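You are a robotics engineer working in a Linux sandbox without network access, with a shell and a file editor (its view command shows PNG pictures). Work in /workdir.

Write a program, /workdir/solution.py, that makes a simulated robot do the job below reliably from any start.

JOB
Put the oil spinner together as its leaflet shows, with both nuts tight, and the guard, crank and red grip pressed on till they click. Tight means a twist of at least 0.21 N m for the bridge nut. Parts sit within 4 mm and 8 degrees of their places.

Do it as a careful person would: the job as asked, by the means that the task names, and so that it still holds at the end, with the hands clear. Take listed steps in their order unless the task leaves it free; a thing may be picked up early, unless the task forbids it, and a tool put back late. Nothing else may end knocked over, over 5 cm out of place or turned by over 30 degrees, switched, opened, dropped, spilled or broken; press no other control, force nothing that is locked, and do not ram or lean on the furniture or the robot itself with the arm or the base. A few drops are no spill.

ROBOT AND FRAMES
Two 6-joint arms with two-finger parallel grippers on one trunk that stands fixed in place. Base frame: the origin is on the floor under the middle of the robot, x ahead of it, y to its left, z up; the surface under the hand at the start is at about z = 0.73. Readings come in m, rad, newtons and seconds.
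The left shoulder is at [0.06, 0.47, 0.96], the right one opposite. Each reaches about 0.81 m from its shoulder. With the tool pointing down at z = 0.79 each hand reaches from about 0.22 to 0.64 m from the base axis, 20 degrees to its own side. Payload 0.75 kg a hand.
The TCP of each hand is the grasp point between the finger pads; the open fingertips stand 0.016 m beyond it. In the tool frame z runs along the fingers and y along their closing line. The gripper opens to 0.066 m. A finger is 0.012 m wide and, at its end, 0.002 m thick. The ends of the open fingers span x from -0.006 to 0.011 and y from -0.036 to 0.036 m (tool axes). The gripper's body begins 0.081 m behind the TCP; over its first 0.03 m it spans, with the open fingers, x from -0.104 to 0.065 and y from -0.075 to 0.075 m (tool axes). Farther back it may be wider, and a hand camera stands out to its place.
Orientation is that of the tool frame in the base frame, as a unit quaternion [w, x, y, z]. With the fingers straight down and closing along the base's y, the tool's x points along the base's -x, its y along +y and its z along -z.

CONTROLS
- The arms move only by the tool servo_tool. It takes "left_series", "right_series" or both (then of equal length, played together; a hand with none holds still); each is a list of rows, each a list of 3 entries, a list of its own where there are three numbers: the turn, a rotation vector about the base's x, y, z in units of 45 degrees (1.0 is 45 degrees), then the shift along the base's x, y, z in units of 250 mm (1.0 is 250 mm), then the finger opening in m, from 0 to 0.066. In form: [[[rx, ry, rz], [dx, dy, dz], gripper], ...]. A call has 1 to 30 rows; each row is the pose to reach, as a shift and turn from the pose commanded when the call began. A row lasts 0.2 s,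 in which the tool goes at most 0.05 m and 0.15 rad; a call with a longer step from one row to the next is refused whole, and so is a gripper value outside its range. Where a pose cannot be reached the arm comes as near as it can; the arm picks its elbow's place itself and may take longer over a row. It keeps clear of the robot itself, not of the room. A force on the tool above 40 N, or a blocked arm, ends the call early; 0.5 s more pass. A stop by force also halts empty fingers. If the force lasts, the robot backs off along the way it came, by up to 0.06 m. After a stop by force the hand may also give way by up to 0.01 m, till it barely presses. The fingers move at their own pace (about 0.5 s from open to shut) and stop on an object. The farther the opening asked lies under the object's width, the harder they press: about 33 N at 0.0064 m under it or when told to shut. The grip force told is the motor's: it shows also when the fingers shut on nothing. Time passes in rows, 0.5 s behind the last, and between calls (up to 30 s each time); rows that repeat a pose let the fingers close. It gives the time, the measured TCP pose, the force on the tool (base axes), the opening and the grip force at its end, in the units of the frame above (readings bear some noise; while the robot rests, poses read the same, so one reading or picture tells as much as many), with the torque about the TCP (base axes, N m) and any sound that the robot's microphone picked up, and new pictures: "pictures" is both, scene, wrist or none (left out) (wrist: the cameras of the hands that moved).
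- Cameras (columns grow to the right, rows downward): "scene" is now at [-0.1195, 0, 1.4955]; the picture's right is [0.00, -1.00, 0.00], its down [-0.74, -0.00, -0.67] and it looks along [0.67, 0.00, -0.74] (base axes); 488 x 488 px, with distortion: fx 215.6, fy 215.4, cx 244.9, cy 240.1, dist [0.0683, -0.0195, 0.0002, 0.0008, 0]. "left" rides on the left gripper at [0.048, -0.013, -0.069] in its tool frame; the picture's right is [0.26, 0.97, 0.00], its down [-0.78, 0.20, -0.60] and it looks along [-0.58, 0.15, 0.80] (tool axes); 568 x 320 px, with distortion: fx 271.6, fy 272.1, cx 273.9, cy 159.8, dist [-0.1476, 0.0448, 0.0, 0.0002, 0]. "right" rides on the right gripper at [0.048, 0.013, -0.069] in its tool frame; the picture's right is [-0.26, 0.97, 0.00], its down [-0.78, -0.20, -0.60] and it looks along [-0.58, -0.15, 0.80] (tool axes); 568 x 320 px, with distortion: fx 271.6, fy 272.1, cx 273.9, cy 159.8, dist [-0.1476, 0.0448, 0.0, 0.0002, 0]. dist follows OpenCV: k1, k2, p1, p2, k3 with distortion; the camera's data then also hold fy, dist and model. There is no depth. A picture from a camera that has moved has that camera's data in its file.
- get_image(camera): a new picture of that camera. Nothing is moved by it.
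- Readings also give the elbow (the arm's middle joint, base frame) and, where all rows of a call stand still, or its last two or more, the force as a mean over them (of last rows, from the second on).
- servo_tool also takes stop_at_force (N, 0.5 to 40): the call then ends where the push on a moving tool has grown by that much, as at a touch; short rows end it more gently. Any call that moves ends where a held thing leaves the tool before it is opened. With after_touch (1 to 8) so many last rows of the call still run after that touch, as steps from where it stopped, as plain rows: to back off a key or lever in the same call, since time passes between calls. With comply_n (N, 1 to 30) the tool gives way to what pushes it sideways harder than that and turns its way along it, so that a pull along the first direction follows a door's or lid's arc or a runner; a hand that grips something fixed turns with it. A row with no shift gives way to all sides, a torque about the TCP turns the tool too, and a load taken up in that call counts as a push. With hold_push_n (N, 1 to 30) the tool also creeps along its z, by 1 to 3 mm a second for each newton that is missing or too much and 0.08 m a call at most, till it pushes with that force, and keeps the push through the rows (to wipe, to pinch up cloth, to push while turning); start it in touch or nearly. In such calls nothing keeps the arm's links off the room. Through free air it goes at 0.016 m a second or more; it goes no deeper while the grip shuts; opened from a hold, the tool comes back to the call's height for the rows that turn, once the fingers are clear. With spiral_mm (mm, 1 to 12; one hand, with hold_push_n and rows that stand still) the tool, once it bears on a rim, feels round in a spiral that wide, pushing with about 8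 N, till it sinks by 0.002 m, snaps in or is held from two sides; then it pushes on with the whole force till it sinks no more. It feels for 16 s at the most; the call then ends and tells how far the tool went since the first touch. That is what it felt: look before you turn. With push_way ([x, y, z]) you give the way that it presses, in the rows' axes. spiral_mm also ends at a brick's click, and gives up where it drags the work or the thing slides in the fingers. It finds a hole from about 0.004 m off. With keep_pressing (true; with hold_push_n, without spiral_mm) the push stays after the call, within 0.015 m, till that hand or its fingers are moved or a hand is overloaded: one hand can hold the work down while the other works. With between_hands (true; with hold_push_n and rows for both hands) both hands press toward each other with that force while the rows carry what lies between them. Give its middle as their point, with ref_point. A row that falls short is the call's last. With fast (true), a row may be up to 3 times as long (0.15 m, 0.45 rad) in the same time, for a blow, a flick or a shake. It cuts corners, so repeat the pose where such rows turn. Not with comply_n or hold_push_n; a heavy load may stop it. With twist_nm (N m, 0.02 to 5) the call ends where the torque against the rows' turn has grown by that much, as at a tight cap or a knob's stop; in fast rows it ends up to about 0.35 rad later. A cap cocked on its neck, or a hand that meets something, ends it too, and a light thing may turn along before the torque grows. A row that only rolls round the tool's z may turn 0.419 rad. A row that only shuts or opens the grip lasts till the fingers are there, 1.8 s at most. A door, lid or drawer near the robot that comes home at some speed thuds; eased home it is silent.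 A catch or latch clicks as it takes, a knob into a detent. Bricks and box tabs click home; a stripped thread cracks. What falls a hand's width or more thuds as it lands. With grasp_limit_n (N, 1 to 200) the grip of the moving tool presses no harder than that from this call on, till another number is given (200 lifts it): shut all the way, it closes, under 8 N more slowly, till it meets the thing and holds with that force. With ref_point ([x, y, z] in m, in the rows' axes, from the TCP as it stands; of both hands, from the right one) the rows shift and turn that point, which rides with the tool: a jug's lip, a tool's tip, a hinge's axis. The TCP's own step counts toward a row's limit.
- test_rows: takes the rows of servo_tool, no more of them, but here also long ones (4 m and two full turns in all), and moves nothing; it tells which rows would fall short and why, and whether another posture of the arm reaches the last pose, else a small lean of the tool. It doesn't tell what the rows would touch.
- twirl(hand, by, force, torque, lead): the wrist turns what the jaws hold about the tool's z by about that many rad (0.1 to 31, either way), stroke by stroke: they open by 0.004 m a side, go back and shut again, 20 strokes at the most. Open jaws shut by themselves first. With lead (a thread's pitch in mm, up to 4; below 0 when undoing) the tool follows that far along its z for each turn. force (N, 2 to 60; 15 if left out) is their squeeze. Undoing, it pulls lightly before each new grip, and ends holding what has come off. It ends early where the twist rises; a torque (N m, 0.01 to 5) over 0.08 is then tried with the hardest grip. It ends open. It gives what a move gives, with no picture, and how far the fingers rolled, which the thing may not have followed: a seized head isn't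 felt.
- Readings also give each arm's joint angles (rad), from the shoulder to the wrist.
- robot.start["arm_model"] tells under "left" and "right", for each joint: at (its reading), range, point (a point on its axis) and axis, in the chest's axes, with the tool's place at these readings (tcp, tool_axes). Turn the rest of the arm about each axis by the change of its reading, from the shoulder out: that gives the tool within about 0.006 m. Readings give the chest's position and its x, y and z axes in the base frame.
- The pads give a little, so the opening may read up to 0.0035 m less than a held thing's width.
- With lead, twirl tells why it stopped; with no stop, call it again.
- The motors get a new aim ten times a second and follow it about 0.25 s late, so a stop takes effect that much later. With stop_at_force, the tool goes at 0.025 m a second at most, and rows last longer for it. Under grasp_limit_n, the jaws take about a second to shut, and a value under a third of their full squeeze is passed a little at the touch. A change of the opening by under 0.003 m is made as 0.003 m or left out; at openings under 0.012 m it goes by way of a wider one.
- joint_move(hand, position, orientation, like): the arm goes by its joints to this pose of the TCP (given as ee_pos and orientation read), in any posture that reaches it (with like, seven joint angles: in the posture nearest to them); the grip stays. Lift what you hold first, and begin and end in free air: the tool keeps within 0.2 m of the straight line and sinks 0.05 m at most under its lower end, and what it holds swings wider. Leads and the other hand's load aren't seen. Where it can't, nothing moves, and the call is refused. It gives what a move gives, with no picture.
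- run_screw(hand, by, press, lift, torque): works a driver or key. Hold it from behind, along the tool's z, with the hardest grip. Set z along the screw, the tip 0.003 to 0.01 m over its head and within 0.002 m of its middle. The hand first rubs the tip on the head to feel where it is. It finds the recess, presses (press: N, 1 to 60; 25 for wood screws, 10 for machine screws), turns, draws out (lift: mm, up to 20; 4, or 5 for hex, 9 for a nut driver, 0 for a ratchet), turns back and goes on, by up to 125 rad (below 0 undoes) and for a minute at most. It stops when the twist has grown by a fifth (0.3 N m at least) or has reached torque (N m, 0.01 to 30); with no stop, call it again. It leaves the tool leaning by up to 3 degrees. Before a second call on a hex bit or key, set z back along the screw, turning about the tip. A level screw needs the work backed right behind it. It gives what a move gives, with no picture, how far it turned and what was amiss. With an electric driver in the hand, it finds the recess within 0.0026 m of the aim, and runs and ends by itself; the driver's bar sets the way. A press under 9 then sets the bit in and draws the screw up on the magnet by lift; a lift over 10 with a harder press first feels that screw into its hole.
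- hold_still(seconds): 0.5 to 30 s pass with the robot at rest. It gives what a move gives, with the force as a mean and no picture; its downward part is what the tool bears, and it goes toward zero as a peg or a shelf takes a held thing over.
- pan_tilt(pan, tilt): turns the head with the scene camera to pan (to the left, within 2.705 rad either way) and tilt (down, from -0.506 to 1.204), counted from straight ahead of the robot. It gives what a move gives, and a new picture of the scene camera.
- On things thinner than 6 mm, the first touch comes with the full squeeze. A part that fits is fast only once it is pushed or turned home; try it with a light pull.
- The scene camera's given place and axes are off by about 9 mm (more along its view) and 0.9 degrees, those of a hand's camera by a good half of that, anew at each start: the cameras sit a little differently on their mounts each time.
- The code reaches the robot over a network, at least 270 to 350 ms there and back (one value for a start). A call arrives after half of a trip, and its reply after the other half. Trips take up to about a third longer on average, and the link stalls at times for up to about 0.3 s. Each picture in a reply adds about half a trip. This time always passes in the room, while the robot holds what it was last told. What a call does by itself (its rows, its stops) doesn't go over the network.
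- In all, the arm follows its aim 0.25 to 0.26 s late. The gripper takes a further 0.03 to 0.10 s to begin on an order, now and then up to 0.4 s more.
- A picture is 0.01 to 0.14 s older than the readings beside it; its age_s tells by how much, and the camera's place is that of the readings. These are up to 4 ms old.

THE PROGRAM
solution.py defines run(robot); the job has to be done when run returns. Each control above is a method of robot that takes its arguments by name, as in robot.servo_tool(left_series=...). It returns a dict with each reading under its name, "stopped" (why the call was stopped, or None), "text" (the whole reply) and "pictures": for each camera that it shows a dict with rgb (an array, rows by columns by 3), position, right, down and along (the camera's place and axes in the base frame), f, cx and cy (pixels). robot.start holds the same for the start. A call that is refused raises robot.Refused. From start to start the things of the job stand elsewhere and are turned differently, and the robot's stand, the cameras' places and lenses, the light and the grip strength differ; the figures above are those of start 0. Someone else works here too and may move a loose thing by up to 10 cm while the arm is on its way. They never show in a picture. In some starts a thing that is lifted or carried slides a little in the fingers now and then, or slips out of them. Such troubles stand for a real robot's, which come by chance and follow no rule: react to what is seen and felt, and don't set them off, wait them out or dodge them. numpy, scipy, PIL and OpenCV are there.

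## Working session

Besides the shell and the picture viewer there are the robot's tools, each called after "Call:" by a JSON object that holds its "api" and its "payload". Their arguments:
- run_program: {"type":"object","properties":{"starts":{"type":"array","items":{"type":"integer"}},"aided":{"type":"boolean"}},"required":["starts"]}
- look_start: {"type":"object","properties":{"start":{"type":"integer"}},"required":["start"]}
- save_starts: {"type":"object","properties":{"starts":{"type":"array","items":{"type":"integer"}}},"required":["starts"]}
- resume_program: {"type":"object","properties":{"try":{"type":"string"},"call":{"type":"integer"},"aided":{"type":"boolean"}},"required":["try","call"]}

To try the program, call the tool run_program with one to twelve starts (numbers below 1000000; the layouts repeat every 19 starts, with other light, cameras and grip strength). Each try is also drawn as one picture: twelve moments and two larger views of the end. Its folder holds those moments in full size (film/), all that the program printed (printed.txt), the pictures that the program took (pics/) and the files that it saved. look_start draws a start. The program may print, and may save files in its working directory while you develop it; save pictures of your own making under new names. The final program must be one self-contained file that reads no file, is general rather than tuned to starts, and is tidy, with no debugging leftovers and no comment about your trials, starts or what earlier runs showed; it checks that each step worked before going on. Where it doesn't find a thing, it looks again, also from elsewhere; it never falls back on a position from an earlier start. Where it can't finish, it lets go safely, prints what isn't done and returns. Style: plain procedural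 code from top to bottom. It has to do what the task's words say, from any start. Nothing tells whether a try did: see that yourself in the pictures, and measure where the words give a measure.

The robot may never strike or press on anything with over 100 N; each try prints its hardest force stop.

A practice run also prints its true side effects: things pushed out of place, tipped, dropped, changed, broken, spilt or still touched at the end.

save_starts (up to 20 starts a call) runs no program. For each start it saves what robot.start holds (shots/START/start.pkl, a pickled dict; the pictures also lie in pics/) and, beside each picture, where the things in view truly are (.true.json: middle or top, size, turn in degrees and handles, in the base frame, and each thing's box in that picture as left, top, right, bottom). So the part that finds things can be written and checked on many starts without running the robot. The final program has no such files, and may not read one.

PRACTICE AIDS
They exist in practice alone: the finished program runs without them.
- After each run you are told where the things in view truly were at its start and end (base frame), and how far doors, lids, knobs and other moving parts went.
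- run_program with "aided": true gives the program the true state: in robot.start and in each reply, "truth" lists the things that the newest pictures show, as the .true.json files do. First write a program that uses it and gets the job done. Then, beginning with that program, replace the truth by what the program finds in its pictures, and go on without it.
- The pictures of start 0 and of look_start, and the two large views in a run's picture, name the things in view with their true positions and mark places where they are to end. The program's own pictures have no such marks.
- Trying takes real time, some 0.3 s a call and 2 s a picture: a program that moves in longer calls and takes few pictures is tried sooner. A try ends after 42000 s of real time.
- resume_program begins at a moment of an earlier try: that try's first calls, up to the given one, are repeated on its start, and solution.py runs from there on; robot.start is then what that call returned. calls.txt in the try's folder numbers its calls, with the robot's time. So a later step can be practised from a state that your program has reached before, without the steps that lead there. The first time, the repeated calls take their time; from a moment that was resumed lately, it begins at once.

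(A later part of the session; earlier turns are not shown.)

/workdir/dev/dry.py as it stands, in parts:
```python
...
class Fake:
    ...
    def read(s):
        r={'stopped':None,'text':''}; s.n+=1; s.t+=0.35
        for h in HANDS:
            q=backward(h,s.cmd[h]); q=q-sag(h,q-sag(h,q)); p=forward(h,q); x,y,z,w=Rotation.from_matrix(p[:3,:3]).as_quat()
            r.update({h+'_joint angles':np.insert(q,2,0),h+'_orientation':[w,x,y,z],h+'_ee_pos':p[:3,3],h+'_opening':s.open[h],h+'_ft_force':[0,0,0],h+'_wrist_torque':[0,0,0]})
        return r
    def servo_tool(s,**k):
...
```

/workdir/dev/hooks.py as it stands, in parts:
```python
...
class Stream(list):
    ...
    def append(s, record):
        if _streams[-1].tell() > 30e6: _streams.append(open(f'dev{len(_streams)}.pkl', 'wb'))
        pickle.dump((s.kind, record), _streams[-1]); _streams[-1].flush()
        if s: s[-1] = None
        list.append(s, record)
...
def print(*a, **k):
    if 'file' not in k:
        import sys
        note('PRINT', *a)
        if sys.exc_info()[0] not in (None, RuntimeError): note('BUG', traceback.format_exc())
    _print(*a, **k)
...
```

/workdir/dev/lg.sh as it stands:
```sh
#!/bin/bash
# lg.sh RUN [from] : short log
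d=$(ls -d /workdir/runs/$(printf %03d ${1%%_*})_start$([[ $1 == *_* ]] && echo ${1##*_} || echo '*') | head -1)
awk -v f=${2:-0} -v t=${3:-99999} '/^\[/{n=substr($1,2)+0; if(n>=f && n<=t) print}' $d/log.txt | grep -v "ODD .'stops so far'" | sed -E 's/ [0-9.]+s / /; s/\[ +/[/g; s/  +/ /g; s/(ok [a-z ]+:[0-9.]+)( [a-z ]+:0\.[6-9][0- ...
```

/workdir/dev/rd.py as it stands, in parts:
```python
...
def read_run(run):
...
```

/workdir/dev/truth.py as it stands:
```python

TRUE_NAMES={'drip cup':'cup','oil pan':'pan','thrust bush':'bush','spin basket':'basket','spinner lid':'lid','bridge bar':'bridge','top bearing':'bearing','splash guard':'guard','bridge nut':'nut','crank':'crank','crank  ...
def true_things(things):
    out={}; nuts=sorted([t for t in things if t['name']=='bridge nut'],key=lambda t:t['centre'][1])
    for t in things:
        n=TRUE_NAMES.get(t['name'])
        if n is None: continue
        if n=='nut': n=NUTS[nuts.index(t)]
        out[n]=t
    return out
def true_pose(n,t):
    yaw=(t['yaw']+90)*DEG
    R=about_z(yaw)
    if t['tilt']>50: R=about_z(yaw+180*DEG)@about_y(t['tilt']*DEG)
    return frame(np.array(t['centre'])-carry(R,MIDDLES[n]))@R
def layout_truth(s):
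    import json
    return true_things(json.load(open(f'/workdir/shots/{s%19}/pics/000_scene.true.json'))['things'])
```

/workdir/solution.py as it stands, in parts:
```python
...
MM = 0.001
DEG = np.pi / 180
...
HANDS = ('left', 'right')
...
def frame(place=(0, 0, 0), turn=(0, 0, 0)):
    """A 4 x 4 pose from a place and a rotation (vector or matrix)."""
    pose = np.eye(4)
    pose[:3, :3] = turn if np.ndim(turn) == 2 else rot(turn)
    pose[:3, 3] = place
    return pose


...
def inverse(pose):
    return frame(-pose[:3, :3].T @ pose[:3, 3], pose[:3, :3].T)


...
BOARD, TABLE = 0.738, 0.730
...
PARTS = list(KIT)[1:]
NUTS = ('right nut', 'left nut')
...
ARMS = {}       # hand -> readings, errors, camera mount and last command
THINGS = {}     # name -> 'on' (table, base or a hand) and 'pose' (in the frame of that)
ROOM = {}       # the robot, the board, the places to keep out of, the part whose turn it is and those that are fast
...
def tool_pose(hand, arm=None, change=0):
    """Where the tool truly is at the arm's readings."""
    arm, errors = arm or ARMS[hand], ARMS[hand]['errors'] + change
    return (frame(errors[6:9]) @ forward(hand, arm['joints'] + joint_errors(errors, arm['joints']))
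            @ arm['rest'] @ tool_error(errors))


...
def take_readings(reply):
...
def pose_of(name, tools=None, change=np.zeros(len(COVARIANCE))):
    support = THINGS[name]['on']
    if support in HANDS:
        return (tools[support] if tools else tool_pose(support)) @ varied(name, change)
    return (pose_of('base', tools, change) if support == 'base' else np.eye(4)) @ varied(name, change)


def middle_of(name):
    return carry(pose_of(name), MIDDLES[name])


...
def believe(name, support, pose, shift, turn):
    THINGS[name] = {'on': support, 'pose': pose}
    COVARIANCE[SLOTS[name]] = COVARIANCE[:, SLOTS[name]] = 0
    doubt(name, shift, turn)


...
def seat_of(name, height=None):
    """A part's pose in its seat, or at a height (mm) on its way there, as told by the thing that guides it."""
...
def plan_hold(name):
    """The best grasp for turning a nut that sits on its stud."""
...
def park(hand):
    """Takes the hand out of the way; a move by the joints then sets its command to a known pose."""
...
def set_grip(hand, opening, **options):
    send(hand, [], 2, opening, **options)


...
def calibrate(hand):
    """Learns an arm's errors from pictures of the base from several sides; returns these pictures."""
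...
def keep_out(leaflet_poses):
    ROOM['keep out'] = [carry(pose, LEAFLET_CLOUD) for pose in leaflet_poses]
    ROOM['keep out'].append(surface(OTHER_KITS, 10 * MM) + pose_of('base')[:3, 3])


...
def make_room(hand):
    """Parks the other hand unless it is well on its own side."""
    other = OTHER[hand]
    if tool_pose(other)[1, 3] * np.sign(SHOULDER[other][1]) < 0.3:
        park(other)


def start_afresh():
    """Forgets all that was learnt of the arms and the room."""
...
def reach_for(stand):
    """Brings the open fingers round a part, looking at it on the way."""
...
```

View /workdir/tmp/v1.png

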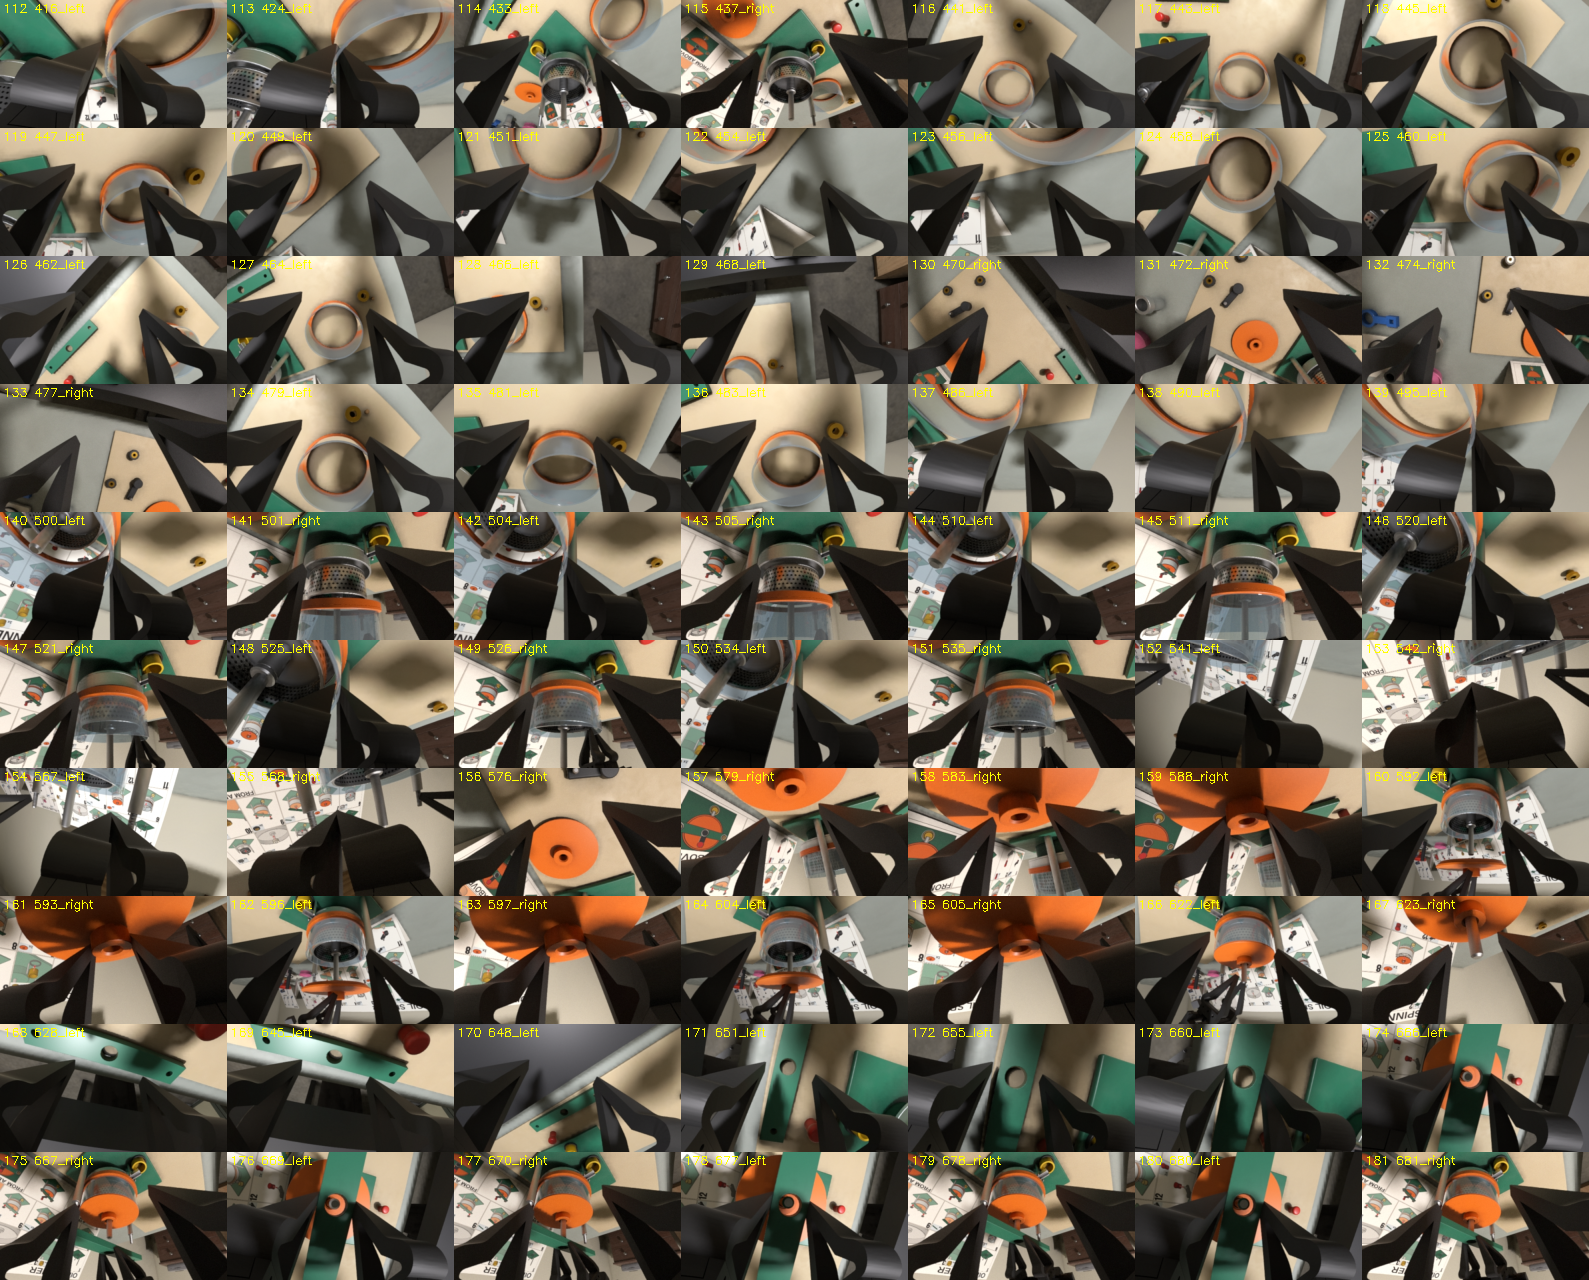

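View /workdir/tmp/v.png

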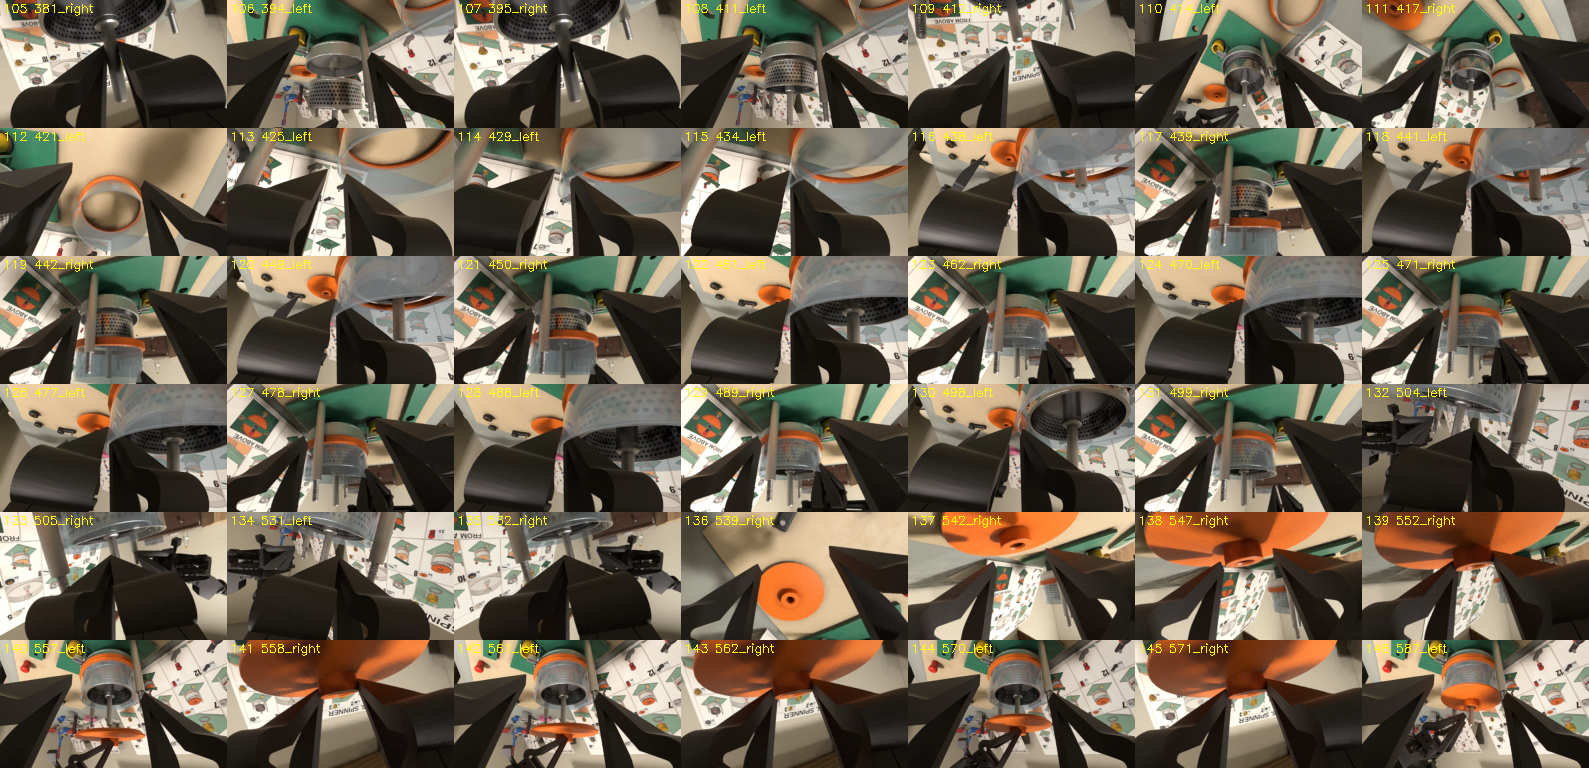

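```bash
cd /workdir; cp solution.py tmp/final_solution.py; md5sum solution.py runs/036_start144/solution.py; tail -2 runs/036_start144/calls.txt; cat > dev/j_nuttest.py <<'EOF'


def nut_yaws(hand):
    r = ROOM['robot'].get_image(camera='scene')
    return [t for t in r['truth'] if 'nut' in str(t)] if isinstance(r['truth'], list) else r['truth']


def brief(ts):
    try:
        return [{k: v for k, v in t.items() if 'turn' in k or 'middle' in k} for t in ts]
    except Exception:
        return str(ts)[:600]


def run(robot):
    ROOM['robot'] = robot
    start_afresh()
    believe('base', 'table', frame((0.483, 0.071, BOARD)), (3, 3, .1), (.05, .05, 2))
    for n in PARTS:
        believe(n, 'base', inverse(pose_of('base')) @ seat_of(n), 0.5, 1)
    keep_out([pose_of('base') @ frame((130 * MM, -55 * MM, 0))])
    ROOM['board'] = pose_of('base') @ frame((-75 * MM, 0, 0))
    for hand in HANDS:
        make_room(hand)
        try:
            calibrate(hand)
        except Exception as e:
            print('cal', e)
    ROOM['headroom'] = 0
    for name in NUTS:
        stand = plan_hold(name)
        hand = stand['hand']
        reach_for(stand)
        print(name, hand, 'tool z', np.round(tool_pose(hand)[:3, 2], 2), 'before', brief(nut_yaws(hand)))
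        ref = list(middle_of(name) - tool_pose(hand)[:3, 3])

        def ramp_(step, count, grip, stop):
            out, q0 = [], ARMS[hand]['joints'][5]
            for k in range(count):
                row = [[0, 0, step / 45], [0, 0, 0], grip]
                r = take_readings(robot.servo_tool(**{hand + '_series': [row, row]}, ref_point=ref))
                out.append(f"{abs(ARMS[hand]['joints'][5] - q0) / DEG:.1f}:{ARMS[hand]['torque'][2]:.2f}" + str(r.get('heard') or ''))
                if abs(ARMS[hand]['torque'][2]) > stop:
                    break
            return ' '.join(out)
        print(' open, tightening way (deg:Nm)', ramp_(-0.3, 6, stand['opening'], 9))
        set_grip(hand, 0, grasp_limit_n=200)
        print(' gripped, tightening', ramp_(-0.3, 30, 0, 0.6))
        set_grip(hand, stand['opening'])
        print(' after', brief(nut_yaws(hand)))
        print(' open, loosening way', ramp_(0.3, 6, stand['opening'], 9))
        set_grip(hand, 0, grasp_limit_n=200)
        print(' gripped, loosening', ramp_(0.5, 12, 0, 9), '|', ramp_(3, 20, 0, 9))
        set_grip(hand, stand['opening'])
        print(' after', brief(nut_yaws(hand)))
        take_readings(robot.servo_tool(**{hand + '_series': [[[0, 0, 0], [0, 0, 0.08 * k], stand['opening']] for k in range(1, 7)]}))
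        ARMS[hand]['at work'] = None
        base = THINGS.pop('base')
        park(hand)
        THINGS['base'] = base
EOF
cat src/*.py dev/j_nuttest.py > solution.py; python -c "import solution"
```

```text
692cc53e76e1b9ed91d77c05731807f1  solution.py
692cc53e76e1b9ed91d77c05731807f1  runs/036_start144/solution.py
1107 2477.5 s servo_tool
1108 2478.6 s joint_move
```

Call:
{"api": "resume_program", "payload": {"try": "036_start144", "call": 1108, "aided": true}}

```text
start 144: the program ran to its end; ended at 2784 s after 214 calls; force stops 0; side effects: none; picture: runs/037_start144/film.png
truly, at the start (base frame, m): drip cup middle [0.516, 0.512, 0.748], turned 78.0 degrees; oil pan middle [0.323, 0.298, 0.752], turned 180.0 degrees; thrust bush middle [0.348, 0.463, 0.745], turned 51.0 degrees; spin basket middle [0.318, -0.135, 0.797], turned -90.0 degrees; spinner lid middle [0.505, -0.165, 0.75], turned 3.0 degrees; bridge bar middle [0.288, 0.07, 0.744], turned -90.0 degrees; top bearing middle [0.398, 0.415, 0.748], turned 92.0 degrees; splash guard middle [0.493, 0.295, 0.771], turned -90.0 degrees; bridge nut middle [0.298, -0.272, 0.745], turned 176.0 degrees; bridge nut middle [0.381, -0.367, 0.742], turned -147.0 degrees; crank middle [0.38, -0.288, 0.752], turned 12.0 degrees; crank grip middle [0.566, -0.295, 0.749], turned 176.0 degrees; spinner base middle [0.459, 0.07, 0.827], turned -90.0 degrees; beige work board middle [0.408, 0.07, 0.738], turned -90.0 degrees; spinner leaflet middle [0.699, 0.017, 0.863], turned -93.0 degrees
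truly, at the end (base frame, m): drip cup middle [0.387, 0.07, 0.763], turned -31.0 degrees; oil pan middle [0.47, 0.071, 0.796], turned -90.0 degrees; spin basket middle [0.483, 0.071, 0.869], turned -56.0 degrees; spinner lid middle [0.483, 0.071, 0.874], turned -61.0 degrees; bridge bar middle [0.482, 0.07, 0.896], turned -90.0 degrees; top bearing middle [0.482, 0.071, 0.9], turned -66.0 degrees; splash guard middle [0.483, 0.071, 0.835], turned -130.0 degrees; bridge nut middle [0.483, 0.159, 0.91], turned -92.0 degrees; bridge nut middle [0.483, -0.017, 0.91], turned 67.0 degrees; crank middle [0.506, 0.071, 0.93], turned -91.0 degrees; crank grip middle [0.532, 0.07, 0.945], turned -49.0 degrees; bag spout middle [0.528, -0.455, 0.763], turned -90.0 degrees; spacer sleeve middle [0.583, -0.525, 0.797], turned -90.0 degrees; ring arm middle [0.503, -0.653, 0.738], turned 0.0 degrees
right nut right tool z [ 0.32  0.39 -0.86] before [{}, {}]
 open, tightening way (deg:Nm) 0.0:0.01 0.5:-0.04 1.4:-0.05 1.4:0.03 1.8:0.01 3.0:-0.01
 gripped, tightening 0.1:0.00 0.3:0.13 0.4:0.11 0.6:0.11 1.6:0.18 1.8:-0.01 1.8:0.04 2.7:0.12 3.1:0.07 3.2:0.00 3.6:0.12 4.8:-0.04 5.7:-0.11 5.7:-0.05 6.4:-0.01 7.0:0.02 7.2:-0.12 7.2:-0.04 7.8:0.02 7.9:-0.06 8.4:0.03 8.9:0.12 9.3:0.07 9.7:0.17 10.1:0.21 10.5:0.21 11.0:0.20 11.4:0.24 11.8:0.26 12.2:0.21
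 after [{}, {}]
 open, loosening way 0.8:0.04 0.4:0.00 0.4:-0.03 0.4:-0.03 0.9:0.03 0.9:-0.03
 gripped, loosening 0.5:-0.28 0.7:-0.18 0.9:-0.21 1.8:-0.08 2.4:-0.29 4.1:-0.26 4.7:-0.24 5.0:-0.26 5.8:-0.21 6.7:-0.25 7.4:-0.20 8.0:-0.29 | 5.1:-0.17 9.7:-0.09 14.0:-0.05 18.8:-0.11 23.3:-0.07 28.0:-0.02 31.5:-0.06 36.5:-0.07 40.0:-0.08 44.0:-0.10 46.8:-0.06 50.8:-0.08 53.5:-0.13 57.1:-0.12 59.8:-0.10 62.3:-0.17 65.7:-0.13 67.6:-0.13 69.8:-0.15 72.0:-0.16
 after [{}, {}]
left nut left tool z [ 0.  0. -1.] before [{}, {}]
 open, tightening way (deg:Nm) 0.3:0.02 0.3:0.02 0.6:0.01 1.0:0.00 1.3:0.00 1.7:-0.03
 gripped, tightening 0.0:0.10 0.0:0.11 0.1:0.15 0.3:0.19 0.4:0.18 1.1:0.17 1.4:0.15 1.6:0.18 1.9:0.09 2.3:0.15 2.7:0.12 3.4:0.04 3.7:0.05 4.0:0.02 4.2:0.04 4.5:0.13 4.6:0.08 4.8:0.12 5.0:0.14 5.2:0.13 5.4:0.17 5.5:0.14 5.9:0.17 6.1:0.14 6.4:0.18 6.6:0.23 6.9:0.19 7.1:0.19 7.3:0.25 7.7:0.26
 after [{}, {}]
 open, loosening way 0.0:0.02 0.4:-0.02 0.4:0.00 0.7:-0.03 1.1:-0.01 1.6:0.00
 gripped, loosening 0.1:-0.03 0.1:-0.15 0.3:-0.19 0.5:-0.30 0.8:-0.27 1.1:-0.35 1.5:-0.37 1.9:-0.35 2.3:-0.32 2.8:-0.39 3.4:-0.34 3.8:-0.33 | 3.3:-0.34 6.7:-0.27 10.1:-0.24 13.7:-0.16 17.1:-0.10 20.4:-0.07 23.0:-0.07 26.5:0.00 29.4:-0.07 32.6:-0.04 35.5:-0.02 39.0:-0.04 42.2:-0.04 45.0:0.00 48.1:-0.04 51.2:-0.04 54.1:-0.01 57.7:-0.02 60.7:-0.06 63.1:-0.08
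 after [{}, {}]
```

```bash
cd /workdir; cp tmp/final_solution.py solution.py; f=$(ls shots/*/pics/*scene*.true.json | head -1); python -c "
import json,sys
d=json.load(open('$f')); print(str(d)[:700])"; cat dev/l.sh; grep -n -i -E "twist|nut" runs/033_start115/printed.txt | cut -c1-200 | head -70
```

```text
{'time_s': 0.0, 'things': [{'name': 'drip cup', 'centre': [0.434, 0.447, 0.751], 'size': [0.035, 0.035, 0.027], 'yaw': 114.0, 'tilt': 0, 'foot_top_z': [0.738, 0.765], 'box': [132, 250, 142, 260]}, {'name': 'oil pan', 'centre': [0.273, 0.248, 0.752], 'size': [0.136, 0.162, 0.028], 'yaw': -180.0, 'tilt': 0, 'foot_top_z': [0.738, 0.766], 'box': [154, 272, 199, 305]}, {'name': 'thrust bush', 'centre': [0.32, 0.446, 0.745], 'size': [0.026, 0.026, 0.014], 'yaw': 177.0, 'tilt': 0, 'foot_top_z': [0.738, 0.752], 'box': [123, 276, 132, 284]}, {'name': 'spin basket', 'centre': [0.239, -0.172, 0.797], 'size': [0.108, 0.108, 0.118], 'yaw': -167.0, 'tilt': 0, 'foot_top_z': [0.738, 0.856], 'box': [275, 281
#!/bin/bash
# l.sh RUN from to : shortest log
/workdir/dev/lg.sh "$@" | grep -v "mark.*\(put_on\|bring\|take\)" | sed -E 's/ x2=[0-9]+//; s/( (cup|pan|bush|basket|guard|lid|bridge|base|right nut|left nut|bearing|crank):[0-9.]+)( (cup|pan|bush|basket|guard|lid|bridge|base|right nut|left nut|bearing|crank):[0-9.]+)+/\1/; s/strain/s/g' | cut -c1-150
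```

```bash
cd /workdir; cat dev/j_full.py | head -120; ls runs/033_start115; cat dev/tr.sh; sed -n 205,250p src/f_plan.py
```

```text
_run = run
def run(robot):
    dev_run(robot, _run)
calls.txt
dev0.pkl
dev1.pkl
dev2.pkl
dev3.pkl
dev4.pkl
dev5.pkl
film
film.png
log.txt
pics
printed.txt
solution.py
trace.txt
#!/bin/bash
d=$(ls -d /workdir/runs/$(printf %03d ${1%%_*})_start$([[ $1 == *_* ]] && echo ${1##*_} || echo '*') | head -1)
awk -v f=${2:-0} -v t=${3:-99999} '/^\[/{n=substr($1,2)+0; if(n>=f && n<=t) print}' $d/trace.txt | grep -v "ODD .'stops so far'" | sed -E 's/\[ +/[/g; s/  +/ /g' | cut -c1-150
        for joints in stand['joints'][(slice(None), *grasp)]:
            if cost < np.inf:
                tips, body = hand_gaps(hand, joints, model, stand['cloud'])
                cost = max(cost, np.inf if tips < 0.5 * MM or body < 3 * MM else
                           2 * ramp(tips, 3.5 * MM, 0.5 * MM) ** 2 + 6 * ramp(body, 14 * MM, 3 * MM) ** 3)
        stand['crowding'][grasp] = cost
    return stand['crowding'][grasp]


def alike_grasps(stand):
    """The stand's costs and grasps in rows; the grasps of a row are the same but for the part's symmetry."""
    kinds, headings = stand['cost'].shape
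    alike = KIT[stand['name']]['turns'] or headings
    return stand['cost'].reshape(-1, alike), np.moveaxis(np.indices((kinds, headings)), 0, -1).reshape(-1, alike, 2)


def best_grasp(stand, row):
    costs, grasps = alike_grasps(stand)
    return cheapest(zip(costs[row], map(tuple, grasps[row])), lambda grasp: crowding(stand, grasp))


def chosen(stand, row):
    """The stand with the best grasp of a row: its tool pose, the openings and the postures that the arm passes."""
    grasp, grasps = best_grasp(stand, row)[1], GRASPS[stand['name']]
    expect(grasp, f"no hand has room to handle the {stand['name']}")
    return {**{key: stand[key] for key in ('name', 'hand', 'pose', 'seat')}, 'row': row,
            'tool': stand['pose'] @ grasps['tools'][grasp], 'width': grasps['widths'][grasp[0]],
            'opening': opening_for(stand, grasp), 'postures': stand['joints'][(slice(None), *grasp)]}


def carry_options(starts, goals):
    return [(cost, (start, goal, row)) for start in starts for goal in goals if start['hand'] == goal['hand']
            for row, cost in enumerate(start['least'] + goal['least']) if cost < np.inf]


def plan_carry(starts, goals):
    """The cost, and the two stands and the row of grasps, of the best way to bring a part from one pose to another."""
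    def further_cost(choice):
        cost = 0
        for stand in choice[:2]:
            if cost < np.inf:
                cost += best_grasp(stand, choice[2])[0] - stand['least'][choice[2]]
        return cost
    return cheapest(carry_options(starts, goals), further_cost, 400)
```

```bash
cd /workdir; cat dev/mk.sh; cat dev/hooks.py 2>/dev/null | head -90; ls dev; n=$(grep -n "screw_down" runs/033_start115/trace.txt | head -3); echo "$n" | cut -c1-200; grep -n -i "screw\|swing" runs/033_start115/log.txt | cut -c1-200 | head -20
```

```text
#!/bin/bash
# mk.sh JOB [RUN MARK]: builds the dev solution; with RUN MARK embeds that state as BLOB for resume_program
cd /workdir && cat src/*.py dev/truth.py dev/hooks.py dev/$1.py > solution.py
if [ -n "$2" ]; then python - $2 $3 <<'P' >> solution.py
import sys,glob,pickle,base64,zlib
a,_,b=sys.argv[1].partition('_'); d=glob.glob(f'/workdir/runs/{int(a):03d}_start{b or "*"}')[0]
sys.path.insert(0,'/workdir/dev'); from rd import read_run
m=read_run(sys.argv[1])['marks'][int(sys.argv[2])]
for x in m['args']:
    if isinstance(x,dict) and 'joints' in x: x['joints']=None; x['cost']=None
print('BLOB =',repr(base64.b64encode(zlib.compress(pickle.dumps(m)))))
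print(d,'call',m['n'],m['f'],file=sys.stderr)
P
fi
python -m py_compile solution.py && rm -rf __pycache__


# ================================================================ dev hooks
import pickle, time, os, traceback, copy
np.set_printoptions(precision=1, suppress=True, linewidth=220)
_streams = [open('dev0.pkl', 'wb')]
class Stream(list):
    def __init__(s, kind): s.kind = kind
    def append(s, record):
        if _streams[-1].tell() > 30e6: _streams.append(open(f'dev{len(_streams)}.pkl', 'wb'))
        pickle.dump((s.kind, record), _streams[-1]); _streams[-1].flush()
        if s: s[-1] = None
        list.append(s, record)
DEV = {**{k: Stream(k) for k in ('calls', 'views', 'obs', 'marks')}, 'truth': {}, 'n': 0, 't0': time.time(), 'tag': '', 'log': open('log.txt', 'w')}

def note(*a):
    print(f"[{DEV['n']}]", *a, file=DEV['log'], flush=True)

class Spy:
    def __init__(s, robot): s.r = robot; s.start = robot.start; s.Refused = robot.Refused
    def __getattr__(s, k):
        def call(**kw):
            r = getattr(s.r, k)(**kw); DEV['n'] += 1
            if r.get('truth'):
                DEV['things'] = r['truth']['things'] if isinstance(r['truth'], dict) else r['truth']
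                for t in DEV['things']:
                    if t['name'] in TRUE_NAMES and t['name'] != 'bridge nut':
                        n = TRUE_NAMES[t['name']]; old = DEV['truth'].get(n); DEV['truth'][n] = t
                        if old and THINGS.get(n, {}).get('on') not in HANDS and np.linalg.norm(np.subtract(old['centre'], t['centre'])) > 0.0035: note('MOVED', n, old['centre'], t['centre'], 'tilt', t['tilt'])
            odd = {a: b for a, b in r.items() if not a.startswith(('left_', 'right_')) and 'allow a turn' not in a and a not in ('text', 't', 'pictures', 'truth', 'taken', 'chest position', 'chest axes', 'head pan, tilt', 'stops so far') and b}
            if odd: note('ODD', str(odd)[:170]); trace('ODD', str(odd)[:100])
            DEV['calls'].append(dict(n=DEV['n'], k=k, tag=[f.name for f in traceback.extract_stack()[-7:-1]], r={a: b for a, b in r.items() if a not in ('pictures', 'text')}, aim={h: ARMS[h].get('aim') for h in ARMS}))
            return r
        return call

def pack(view):
    if 'id' not in view:
        view['id'] = len(DEV['views'])
        DEV['views'].append({**{k: view[k] for k in ('focal', 'centre', 'dist', 'hand', 'arms', 'pose', 'id') if k in view}, 'n': DEV['n'], 'things': DEV.get('things'),
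                             'png': cv2.imencode('.png', view['image'].astype(np.uint8))[1]})
    return view['id']

def snapshot():
    return dict(copy.deepcopy(dict(arms=ARMS, things=THINGS, cov=COVARIANCE)), room={k: copy.copy(v) for k, v in ROOM.items() if k not in ('robot', 'survey')})

def versus(name):
    if name not in THINGS: return ''
    m = middle_of(name); t = DEV['truth'].get(name)
    if name in NUTS: t = min([t for t in DEV.get('things', []) if t['name'] == 'bridge nut'], key=lambda t: np.linalg.norm(t['centre'] - m), default=None)
    p = pose_of(name); s = f"{name}@{THINGS[name]['on']} {m * 1000} tilt {np.arccos(np.clip(p[2, 2], -1, 1)) / DEG:.1f}"
    if KIT[name]['turns']: s += f" yaw {bearing_of(p[:3, 0]) / DEG:.1f}"
    if t: s += f" | err {(m - t['centre']) * 1000} T{t['tilt']} Y{wrapped((t['yaw'] + 90) * DEG) / DEG:.0f}"
    return s

def hook(f):
    g = globals()[f.__name__[2:]]
    globals()[f.__name__[2:]] = lambda *a, **k: f(g, *a, **k)

@hook
def h_hand_view(g, hand):
    v = g(hand); pack(v); return v
@hook
def h_scene_view(g, *a):
    v = g(*a); pack(v); return v
@hook
def h_weigh(g, *a, **k):
    r = g(*a, **k); r['stay'] = bool(k); DEV.setdefault('trial', r); return r
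@hook
def h_adopt(g, trial):
    DEV['jumped'] = trial is not DEV['trial']; DEV['trial'] = trial; g(trial)
@hook
def h_observe(g, views, names, *a, **k):
    DEV.pop('trial', None); DEV['jumped'] = False; before = snapshot(); t = time.time(); ok = g(views, names, *a, **k); tr = DEV['trial']
    DEV['obs'].append(dict(f='observe', views=[pack(v) for v in views], names=list(names), a=a, k=k, before=before, after=snapshot(), change=tr['change'], ok=ok))
    note(f"obs{len(DEV['obs']) - 1}", ''.join(v['hand'][0] for v in views), 'ok' if ok else 'FAIL', f"{names[0]}:{tr['edges']:.2f}" + (' STAY' if tr['stay'] else ' JUMP') * DEV['jumped'], f"x2={tr['surprise']:.0f} {time.time() - t:.1f}s", versus(names[0]))
    return ok
@hook
def h_recognise(g, name, views, guess):
    before = snapshot(); t = time.time(); s = g(name, views, guess)
    DEV['obs'].append(dict(f='recognise', views=[pack(v) for v in views], names=[name], guess=guess, before=before, after=snapshot(), ok=True))
    note(f"obs{len(DEV['obs']) - 1} recognise {s:.2f} {time.time() - t:.1f}s", versus(name)); return s
@hook
def h_spot(g, name, views, *a):
    before = snapshot(); t = time.time(); r = g(name, views, *a)
    DEV['obs'].append(dict(f='spot', a=a, views=[pack(v) for v in views], names=[name], before=before, after=before, ok=True))
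    note(f"obs{len(DEV['obs']) - 1} spot {name} {time.time() - t:.1f}s", *[f'{s:.2f}{carry(p, MIDDLES[name])[:2] * 1000}' for s, p in r]); return r

_print = print
def print(*a, **k):
    if 'file' not in k:
an6.py
cal_base.py
cal_hand.py
cal_parts.py
calls.py
chaos.py
crop.py
dry.py
dv.py
ed.py
exp1.py
exp2.py
exp3.py
exp4.py
exp5.py
exp6.py
exp7.py
exp8.py
hooks.py
j_a.py
j_b.py
j_bear.py
j_c.py
j_find.py
j_full.py
j_head.py
j_noise.py
j_nuttest.py
l.sh
lag.py
lg.sh
lib0.py
load.py
mk.sh
mont.py
old
p_band.py
rd.py
refine.py
rp.py
show.py
t_obs.py
t_plan.py
t_score.py
t_score2.py
t_spot.py
tr.sh
truth.py
up.py
zoom.py
392:[633] >> screw_down right nut
570:[858] >> screw_down left nut
216:[633] mark54 >> screw_down right nut
262:[858] mark65 >> screw_down left nut
```

```bash
cd /workdir; cat dev/rd.py; cat > tmp/n.py <<'EOF'
import sys,numpy as np
sys.path.insert(0,'dev'); from rd import read_run
from scipy.spatial.transform import Rotation as R
for run in sys.argv[1:]:
    D=read_run(run); C=D['calls']
    ms=[m for m in D['marks'] if m['f']=='screw_down']
    for m in ms:
        st=m['args'][0]; h=st['hand']; side=1 if 'left' in st['name'] else -1
        y0=st['pose'][1,3]; out=[]; yaw=None; ended=False
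        for c in C[m['n']:]:
            r=c['r']
            if c['k']=='get_image':
                ts=r['truth']['things'] if isinstance(r['truth'],dict) else r['truth']
                t=[t for t in ts if t['name']=='bridge nut' and abs(t['centre'][1]-y0)<.02 and t['centre'][2]>.85]
                if t:
                    out.append(f"[Y{t[0]['yaw']:.0f}]")
                    if ended: break
            elif 'screw_down' in c['tag']:
                if r[h+'_finger_force']>8: out.append(f"{r[h+'_wrist_torque'][2]*100:.0f}"); w,x,y,z=r[h+'_orientation']; tilt=np.degrees(np.arccos(-R.from_quat([x,y,z,w]).as_matrix()[2,2])); ff=r[h+'_finger_force']
            else: ended=True
        print(run,st['name'][0],h[0],f't{tilt:.0f} F{ff:.0f}',' '.join(out[-24:]))
EOF
python tmp/n.py 33_115 33_122 33_124 33_126 33_132 33_114 $(ls -d runs/032_* | sed 's/.*start/32_/')
```

```text
import pickle,glob
def run_dir(run):
    a,_,b=str(run).partition('_'); return glob.glob(f'/workdir/runs/{int(a):03d}_start{b or "*"}')[0]
def read_run(run):
    D={k:[] for k in ('calls','views','obs','marks')}
    for p in sorted(glob.glob(run_dir(run)+'/dev*.pkl')):
        with open(p,'rb') as f:
            while True:
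                try: r=pickle.load(f)
                except Exception: break
                D[r[0]].append(r[1])
    return D
33_115 r r t31 F18 16 [Y-116] 8 2 1 2 6 8 13 7 13 [Y71] 15 [Y-43] 7 2 5 8 4 8 12 11 10 [Y140]
33_115 l l t0 F18 [Y-87] 5 4 2 [Y89]
33_122 r r t45 F18 14 13 13 [Y15] 18 [Y-84] 10 7 1 5 4 9 19 15 [Y-143] 14 7 5 4 6 13 15 15 [Y155]
33_122 l l t34 F18 [Y31] 11 6 12 8 1 6 6 5 12 9 [Y127] 12 12 11 [Y170] 12 3 8 [Y-59] 9 9 4 [Y119]
33_124 r r t38 F17 [Y5] 17 [Y-92] 13 7 5 5 5 12 11 15 [Y-151] 4 8 5 1 3 10 12 10 [Y147]
33_124 l l t36 F19 5 5 0 6 12 11 [Y-132] 10 12 8 [Y-42] 8 13 8 [Y136] 11 11 11 [Y-46] 7 20 [Y-145] 36 [Y-146]
33_126 r r t48 F16 [Y115] 20 [Y20]
33_126 l l t33 F17 [Y169] 15 [Y70] 2 4 3 5 4 4 10 12 12 [Y-87]
33_132 r r t31 F18 [Y-154] 12 11 12 [Y-112]
33_132 l l t45 F17 [Y-108] 19 [Y163]
33_114 r r t6 F19 [Y29] 4 6 7 [Y-148]
33_114 l l t5 F20 1 [Y-42] 2 2 3 [Y147] 2 5 -1 [Y-31] 5 4 5 [Y29] -1 1 4 [Y-152] 1 15 [Y124] 29 33 [Y124]
32_101 r r t40 F18 [Y23] 12 11 13 [Y88] 15 [Y-9]
32_101 l l t15 F18 [Y55] 11 10 4 [Y-120]
32_108 r r t45 F18 [Y-70] 14 7 1 7 10 10 12 17 [Y-132] 5 4 3 5 7 14 15 10 14 11 [Y-28] -1 16 [Y137]
32_108 l l t35 F19 [Y-35] 17 [Y-148]
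32_110 r r t14 F18 [Y120] 2 7 7 [Y51] 8 7 10 [Y-14] 9 10 7 [Y-77]
32_110 l l t30 F18 [Y-170] 12 15 [Y-20]
32_113 r r t29 F22 11 [Y-172] 12 11 8 [Y-121] 11 9 9 [Y11] 12 3 7 [Y-171] 8 6 12 [Y9] 9 8 22 [Y-146] 38 [Y-147]
32_113 l l t45 F19 14 13 14 18 [Y90] 12 10 4 4 5 10 11 12 16 [Y-54] 12 11 3 1 8 14 13 15 [Y-112]
32_97 r r t43 F18 [Y-161] 16 [Y106] 13 8 7 2 8 2 9 11 18 [Y-43] 10 8 3 1 6 6 12 12 19 [Y172]
32_97 l l t35 F19 [Y87] 11 13 18 [Y114]
32_98 r l t18 F18 [Y-64] 11 8 11 [Y160]
32_98 l l t3 F18 [Y-172] 2 3 3 [Y13]
32_99 r r t7 F19 [Y148] 3 9 9 [Y-29] 8 8 6 [Y154] 5 10 9 [Y-18]
32_99 l l t15 F18 [Y-153] 9 8 11 [Y138] 10 5 8 [Y66]
```

```bash
cd /workdir; cat > tmp/n.py <<'EOF'
import sys,numpy as np
sys.path.insert(0,'dev'); from rd import read_run
from scipy.spatial.transform import Rotation as R
for run in sys.argv[1:]:
    D=read_run(run); C=D['calls']; M=D['marks']
    for i,m in enumerate(M):
        if m['f']!='screw_down': continue
        st=m['args'][0]; h=st['hand']; y0=st['pose'][1,3]; out=[]
        end=M[i+1]['n'] if i+1<len(M) else len(C)
        last=max(k for k in range(m['n'],end) if 'swing_to' in C[k]['tag'])
        for k in range(m['n'],len(C)):
            c=C[k]; r=c['r']
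            if c['k']=='get_image':
                ts=r['truth']['things'] if isinstance(r['truth'],dict) else r['truth']
                t=[t for t in ts if t['name']=='bridge nut' and abs(t['centre'][1]-y0)<.02 and t['centre'][2]>.85]
                if t:
                    out.append(f"[Y{t[0]['yaw']:.0f}]")
                    if k>last: break
            elif k<=last and 'swing_to' in c['tag'] and r[h+'_finger_force']>8:
                out.append(f"{r[h+'_wrist_torque'][2]*100:.0f}"); w,x,y,z=r[h+'_orientation']; tilt=np.degrees(np.arccos(-R.from_quat([x,y,z,w]).as_matrix()[2,2])); ff=r[h+'_finger_force']
        print(run,st['name'][0],h[0],f't{tilt:.0f} F{ff:.0f}',' '.join(out[-22:]))
EOF
python tmp/n.py 33_115 33_122 33_124 33_126 33_132 33_114 $(ls -d runs/032_* | sed 's/.*start/32_/')
python - <<'EOF'
s=open('/workdir/dev/j_nuttest.py').read()
a=s.index("def nut_yaws"); b=s.index("def run")
s=s[:a]+'''def nut_yaw(name, r):
    ts = r['truth']['things'] if isinstance(r['truth'], dict) else r['truth']
    return next((f"{t['yaw']:.0f}" for t in ts if t['name'] == 'bridge nut' and abs(t['centre'][1] - middle_of(name)[1]) < .02), '?')


'''+s[b:]
s=s.replace("brief(nut_yaws(hand))","nut_yaw(name, robot.get_image(camera=hand))")
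s=s.replace("ref_point=ref))","ref_point=ref, pictures='wrist'))").replace('''f"{abs(ARMS[hand]['joints'][5] - q0) / DEG:.1f}:''','''f"{nut_yaw(name, r)}:''')
a=s.index("        print(' open, tightening way"); b=s.index("        print(' open, loosening way")
s=s[:a]+s[b:]
s=s.replace("ramp_(0.3, 6,","ramp_(1, 4,").replace("ramp_(0.5, 12, 0, 9), '|', ramp_(3, 20, 0, 9))","ramp_(2, 20, 0, 9))\n        print(' gripped, tightening again', ramp_(-2, 32, 0, 0.8))")
open('/workdir/dev/j_nuttest.py','w').write(s)
EOF
cat src/*.py dev/j_nuttest.py > solution.py; python -c "import solution"
```

```text
33_115 r r t30 F18 9 [Y52] 10 12 12 [Y-129] 11 9 11 [Y51] 7 43 [Y-50] 19 18 32 29 14 21 5 37 [Y-57]
33_115 l l t0 F20 [Y89] 4 3 6 [Y-92] 2 3 4 [Y87] 4 4 2 [Y147] 3 0 7 [Y-33] 8 20 [Y-117] 36 [Y-117]
33_122 r r t44 F20 8 9 14 13 13 [Y22] 14 30 [Y-94] 5 24 33 33 30 24 25 32 [Y-102] 12 16 36 [Y-102]
33_122 l l t36 F33 24 [Y-95] 28 -9 22 32 24 29 12 12 [Y-102] 33 28 10 31 31 30 21 17 [Y-103] 42 [Y-103]
33_124 r r t42 F20 12 11 13 [Y-46] 8 14 [Y-166] 10 8 4 0 5 11 12 13 [Y135] 11 0 31 [Y-10] 36 [Y-10]
33_124 l l t36 F19 0 6 12 11 [Y-132] 10 12 8 [Y-42] 8 13 8 [Y136] 11 11 11 [Y-46] 7 20 [Y-145] 36 [Y-146]
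33_126 r r t43 F24 [Y-140] 7 3 -4 4 10 18 16 18 37 [Y110] 30 27 11 -4 39 35 37 25 [Y102] 47 [Y97]
33_126 l l t33 F21 [Y141] 10 12 10 [Y-42] 12 9 44 [Y155] 20 19 33 31 16 16 17 34 [Y154] 20 25 45 [Y154]
33_132 r r t30 F18 4 2 8 7 10 12 5 [Y-110] 11 9 8 [Y66] 9 11 5 [Y-115] 33 [Y-168] 24 13 36 [Y-169]
33_132 l l t45 F19 8 6 13 16 [Y-35] 11 10 1 4 8 12 11 16 [Y-95] 21 24 11 5 12 28 40 [Y-131]
33_114 r r t6 F20 5 5 [Y-147] 6 4 4 [Y33] 6 5 4 [Y-149] 5 5 1 [Y32] 27 [Y-14] 19 7 21 42 [Y-19]
33_114 l l t5 F20 2 2 3 [Y147] 2 5 -1 [Y-31] 5 4 5 [Y29] -1 1 4 [Y-152] 1 15 [Y124] 29 33 [Y124]
32_101 r r t40 F20 [Y-127] 12 6 6 3 6 11 14 10 12 [Y114] 15 [Y54] 11 8 5 9 6 18 21 40 [Y12]
32_101 l l t10 F18 [Y60] 4 5 5 [Y-119] 5 4 8 [Y58] 3 4 3 [Y-121] 8 8 14 [Y61] 4 20 31 44 [Y46]
32_108 r r t45 F18 11 13 15 16 [Y180] 12 10 5 5 7 12 10 18 [Y117] 11 4 10 18 13 16 41 [Y82]
32_108 l l t36 F17 8 -1 -1 2 12 10 12 4 7 [Y-21] 7 10 10 [Y157] 10 9 9 [Y-22] 25 [Y-49] 35 [Y-49]
32_110 r r t17 F19 [Y-77] 9 9 0 [Y-60] 2 7 8 [Y120] 8 4 6 [Y-60] 3 4 5 [Y119] 32 [Y92] 20 51 [Y89]
32_110 l l t29 F18 13 [Y122] 5 3 4 2 0 5 7 10 11 [Y3] 6 12 30 [Y-177] 32 10 18 32 45 [Y175]
32_113 r r t29 F22 12 11 8 [Y-121] 11 9 9 [Y11] 12 3 7 [Y-171] 8 6 12 [Y9] 9 8 22 [Y-146] 38 [Y-147]
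32_113 l l t44 F18 [Y162] 12 12 5 2 9 6 13 15 [Y107] 13 13 15 [Y-75] 18 [Y-136] 21 23 1 -6 37 [Y-153]
32_97 r r t40 F21 5 7 11 11 [Y-78] 13 17 [Y-171] 29 -2 19 35 29 22 26 21 [Y-175] 33 22 7 36 [Y-176]
32_97 l l t36 F19 14 [Y63] 12 12 9 [Y-168] 7 6 10 [Y11] 12 8 9 [Y-172] 12 43 [Y79] 25 -17 19 39 [Y76]
32_98 r l t14 F18 6 [Y-36] 7 15 [Y100] 1 5 1 2 -1 8 1 9 [Y37] 7 38 [Y-76] 20 14 29 49 [Y-80]
32_98 l l t2 F18 3 [Y13] 6 0 1 [Y-165] 5 3 6 [Y15] 7 2 -1 [Y-45] 7 12 [Y-168] 13 6 23 40 [Y179]
32_99 r r t6 F20 [Y154] 5 10 9 [Y-18] 7 7 0 [Y164] 0 1 5 [Y-16] 6 4 2 [Y164] 25 [Y133] 12 41 [Y133]
32_99 l l t16 F20 8 1 3 [Y-4] 9 5 -1 [Y6] 6 5 2 [Y-176] 6 7 6 [Y3] 5 1 15 [Y-157] 35 [Y-160]
```

Call:
{"api": "resume_program", "payload": {"try": "036_start144", "call": 1108, "aided": true}}

```text
start 144: the program ran to its end; ended at 2751 s after 174 calls; force stops 0; side effects: none; picture: runs/038_start144/film.png
truly, at the start (base frame, m): drip cup middle [0.516, 0.512, 0.748], turned 78.0 degrees; oil pan middle [0.323, 0.298, 0.752], turned 180.0 degrees; thrust bush middle [0.348, 0.463, 0.745], turned 51.0 degrees; spin basket middle [0.318, -0.135, 0.797], turned -90.0 degrees; spinner lid middle [0.505, -0.165, 0.75], turned 3.0 degrees; bridge bar middle [0.288, 0.07, 0.744], turned -90.0 degrees; top bearing middle [0.398, 0.415, 0.748], turned 92.0 degrees; splash guard middle [0.493, 0.295, 0.771], turned -90.0 degrees; bridge nut middle [0.298, -0.272, 0.745], turned 176.0 degrees; bridge nut middle [0.381, -0.367, 0.742], turned -147.0 degrees; crank middle [0.38, -0.288, 0.752], turned 12.0 degrees; crank grip middle [0.566, -0.295, 0.749], turned 176.0 degrees; spinner base middle [0.459, 0.07, 0.827], turned -90.0 degrees; beige work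 board middle [0.408, 0.07, 0.738], turned -90.0 degrees; spinner leaflet middle [0.699, 0.017, 0.863], turned -93.0 degrees
truly, at the end (base frame, m): drip cup middle [0.388, 0.071, 0.763], turned -31.0 degrees; oil pan middle [0.471, 0.071, 0.796], turned -90.0 degrees; spin basket middle [0.484, 0.072, 0.869], turned -55.0 degrees; spinner lid middle [0.484, 0.072, 0.874], turned -60.0 degrees; bridge bar middle [0.483, 0.071, 0.896], turned -90.0 degrees; top bearing middle [0.483, 0.071, 0.9], turned -66.0 degrees; splash guard middle [0.484, 0.071, 0.835], turned -130.0 degrees; bridge nut middle [0.484, 0.16, 0.909], turned -160.0 degrees; bridge nut middle [0.484, -0.016, 0.909], turned -17.0 degrees; crank middle [0.507, 0.071, 0.93], turned -91.0 degrees; crank grip middle [0.533, 0.071, 0.945], turned -49.0 degrees; bag spout middle [0.528, -0.455, 0.763], turned -90.0 degrees; spacer sleeve middle [0.583, -0.525, 0.797], turned -90.0 degrees; ring arm middle [0.503, -0.653, 0.738], turned 0.0 degrees
right nut right tool z [ 0.33  0.39 -0.86] before 2
 open, loosening way 2:0.02 2:0.00 2:-0.02 2:0.00
 gripped, loosening 2:-0.27 2:-0.29 3:-0.21 3:-0.14 3:-0.22 3:-0.09 3:-0.02 3:-0.12 3:-0.07 3:-0.14 4:-0.24 6:-0.27 8:-0.20 10:-0.21 12:-0.24 13:-0.14 15:-0.16 17:-0.14 20:-0.12 22:-0.08
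 gripped, tightening again 21:0.18 19:0.19 17:0.19 15:0.16 13:0.24 11:0.28 9:0.27 8:0.29 6:0.35 5:0.44 3:0.38 1:0.45 -1:0.54 -2:0.54 -4:0.55 -6:0.63 -7:0.52 -9:0.67 -10:0.63 -11:0.70 -13:0.73 -14:0.61 -14:0.69 -15:0.62 -15:0.60 -16:0.51 -16:0.48 -17:0.44 -17:0.47 -17:0.11 -17:0.23 -17:0.21
 after -17
left nut left tool z [ 0.  0. -1.] before -157
 open, loosening way -157:-0.08 -157:0.04 -157:-0.03 -157:-0.02
 gripped, loosening -157:-0.24 -155:-0.27 -153:-0.26 -151:-0.24 -149:-0.29 -147:-0.30 -145:-0.23 -143:-0.27 -141:-0.23 -139:-0.23 -137:-0.21 -135:-0.15 -133:-0.24 -131:-0.11 -129:-0.14 -127:-0.19 -124:-0.12 -122:-0.12 -121:-0.09 -118:-0.13
 gripped, tightening again -119:0.11 -121:0.13 -123:0.08 -125:0.06 -127:0.06 -129:0.08 -131:0.03 -133:0.11 -135:0.10 -137:0.05 -139:0.16 -141:0.11 -142:0.21 -144:0.23 -145:0.19 -146:0.22 -146:0.20 -146:0.13 -146:0.05 -146:0.03 -146:0.20 -146:0.30 -148:0.29 -149:0.35 -150:0.38 -152:0.33 -154:0.43 -155:0.42 -156:0.46 -158:0.52 -159:0.51 -160:0.58
 after -160
```

```bash
cd /workdir; cp tmp/final_solution.py solution.py; md5sum solution.py
```

```text
692cc53e76e1b9ed91d77c05731807f1  solution.py
```

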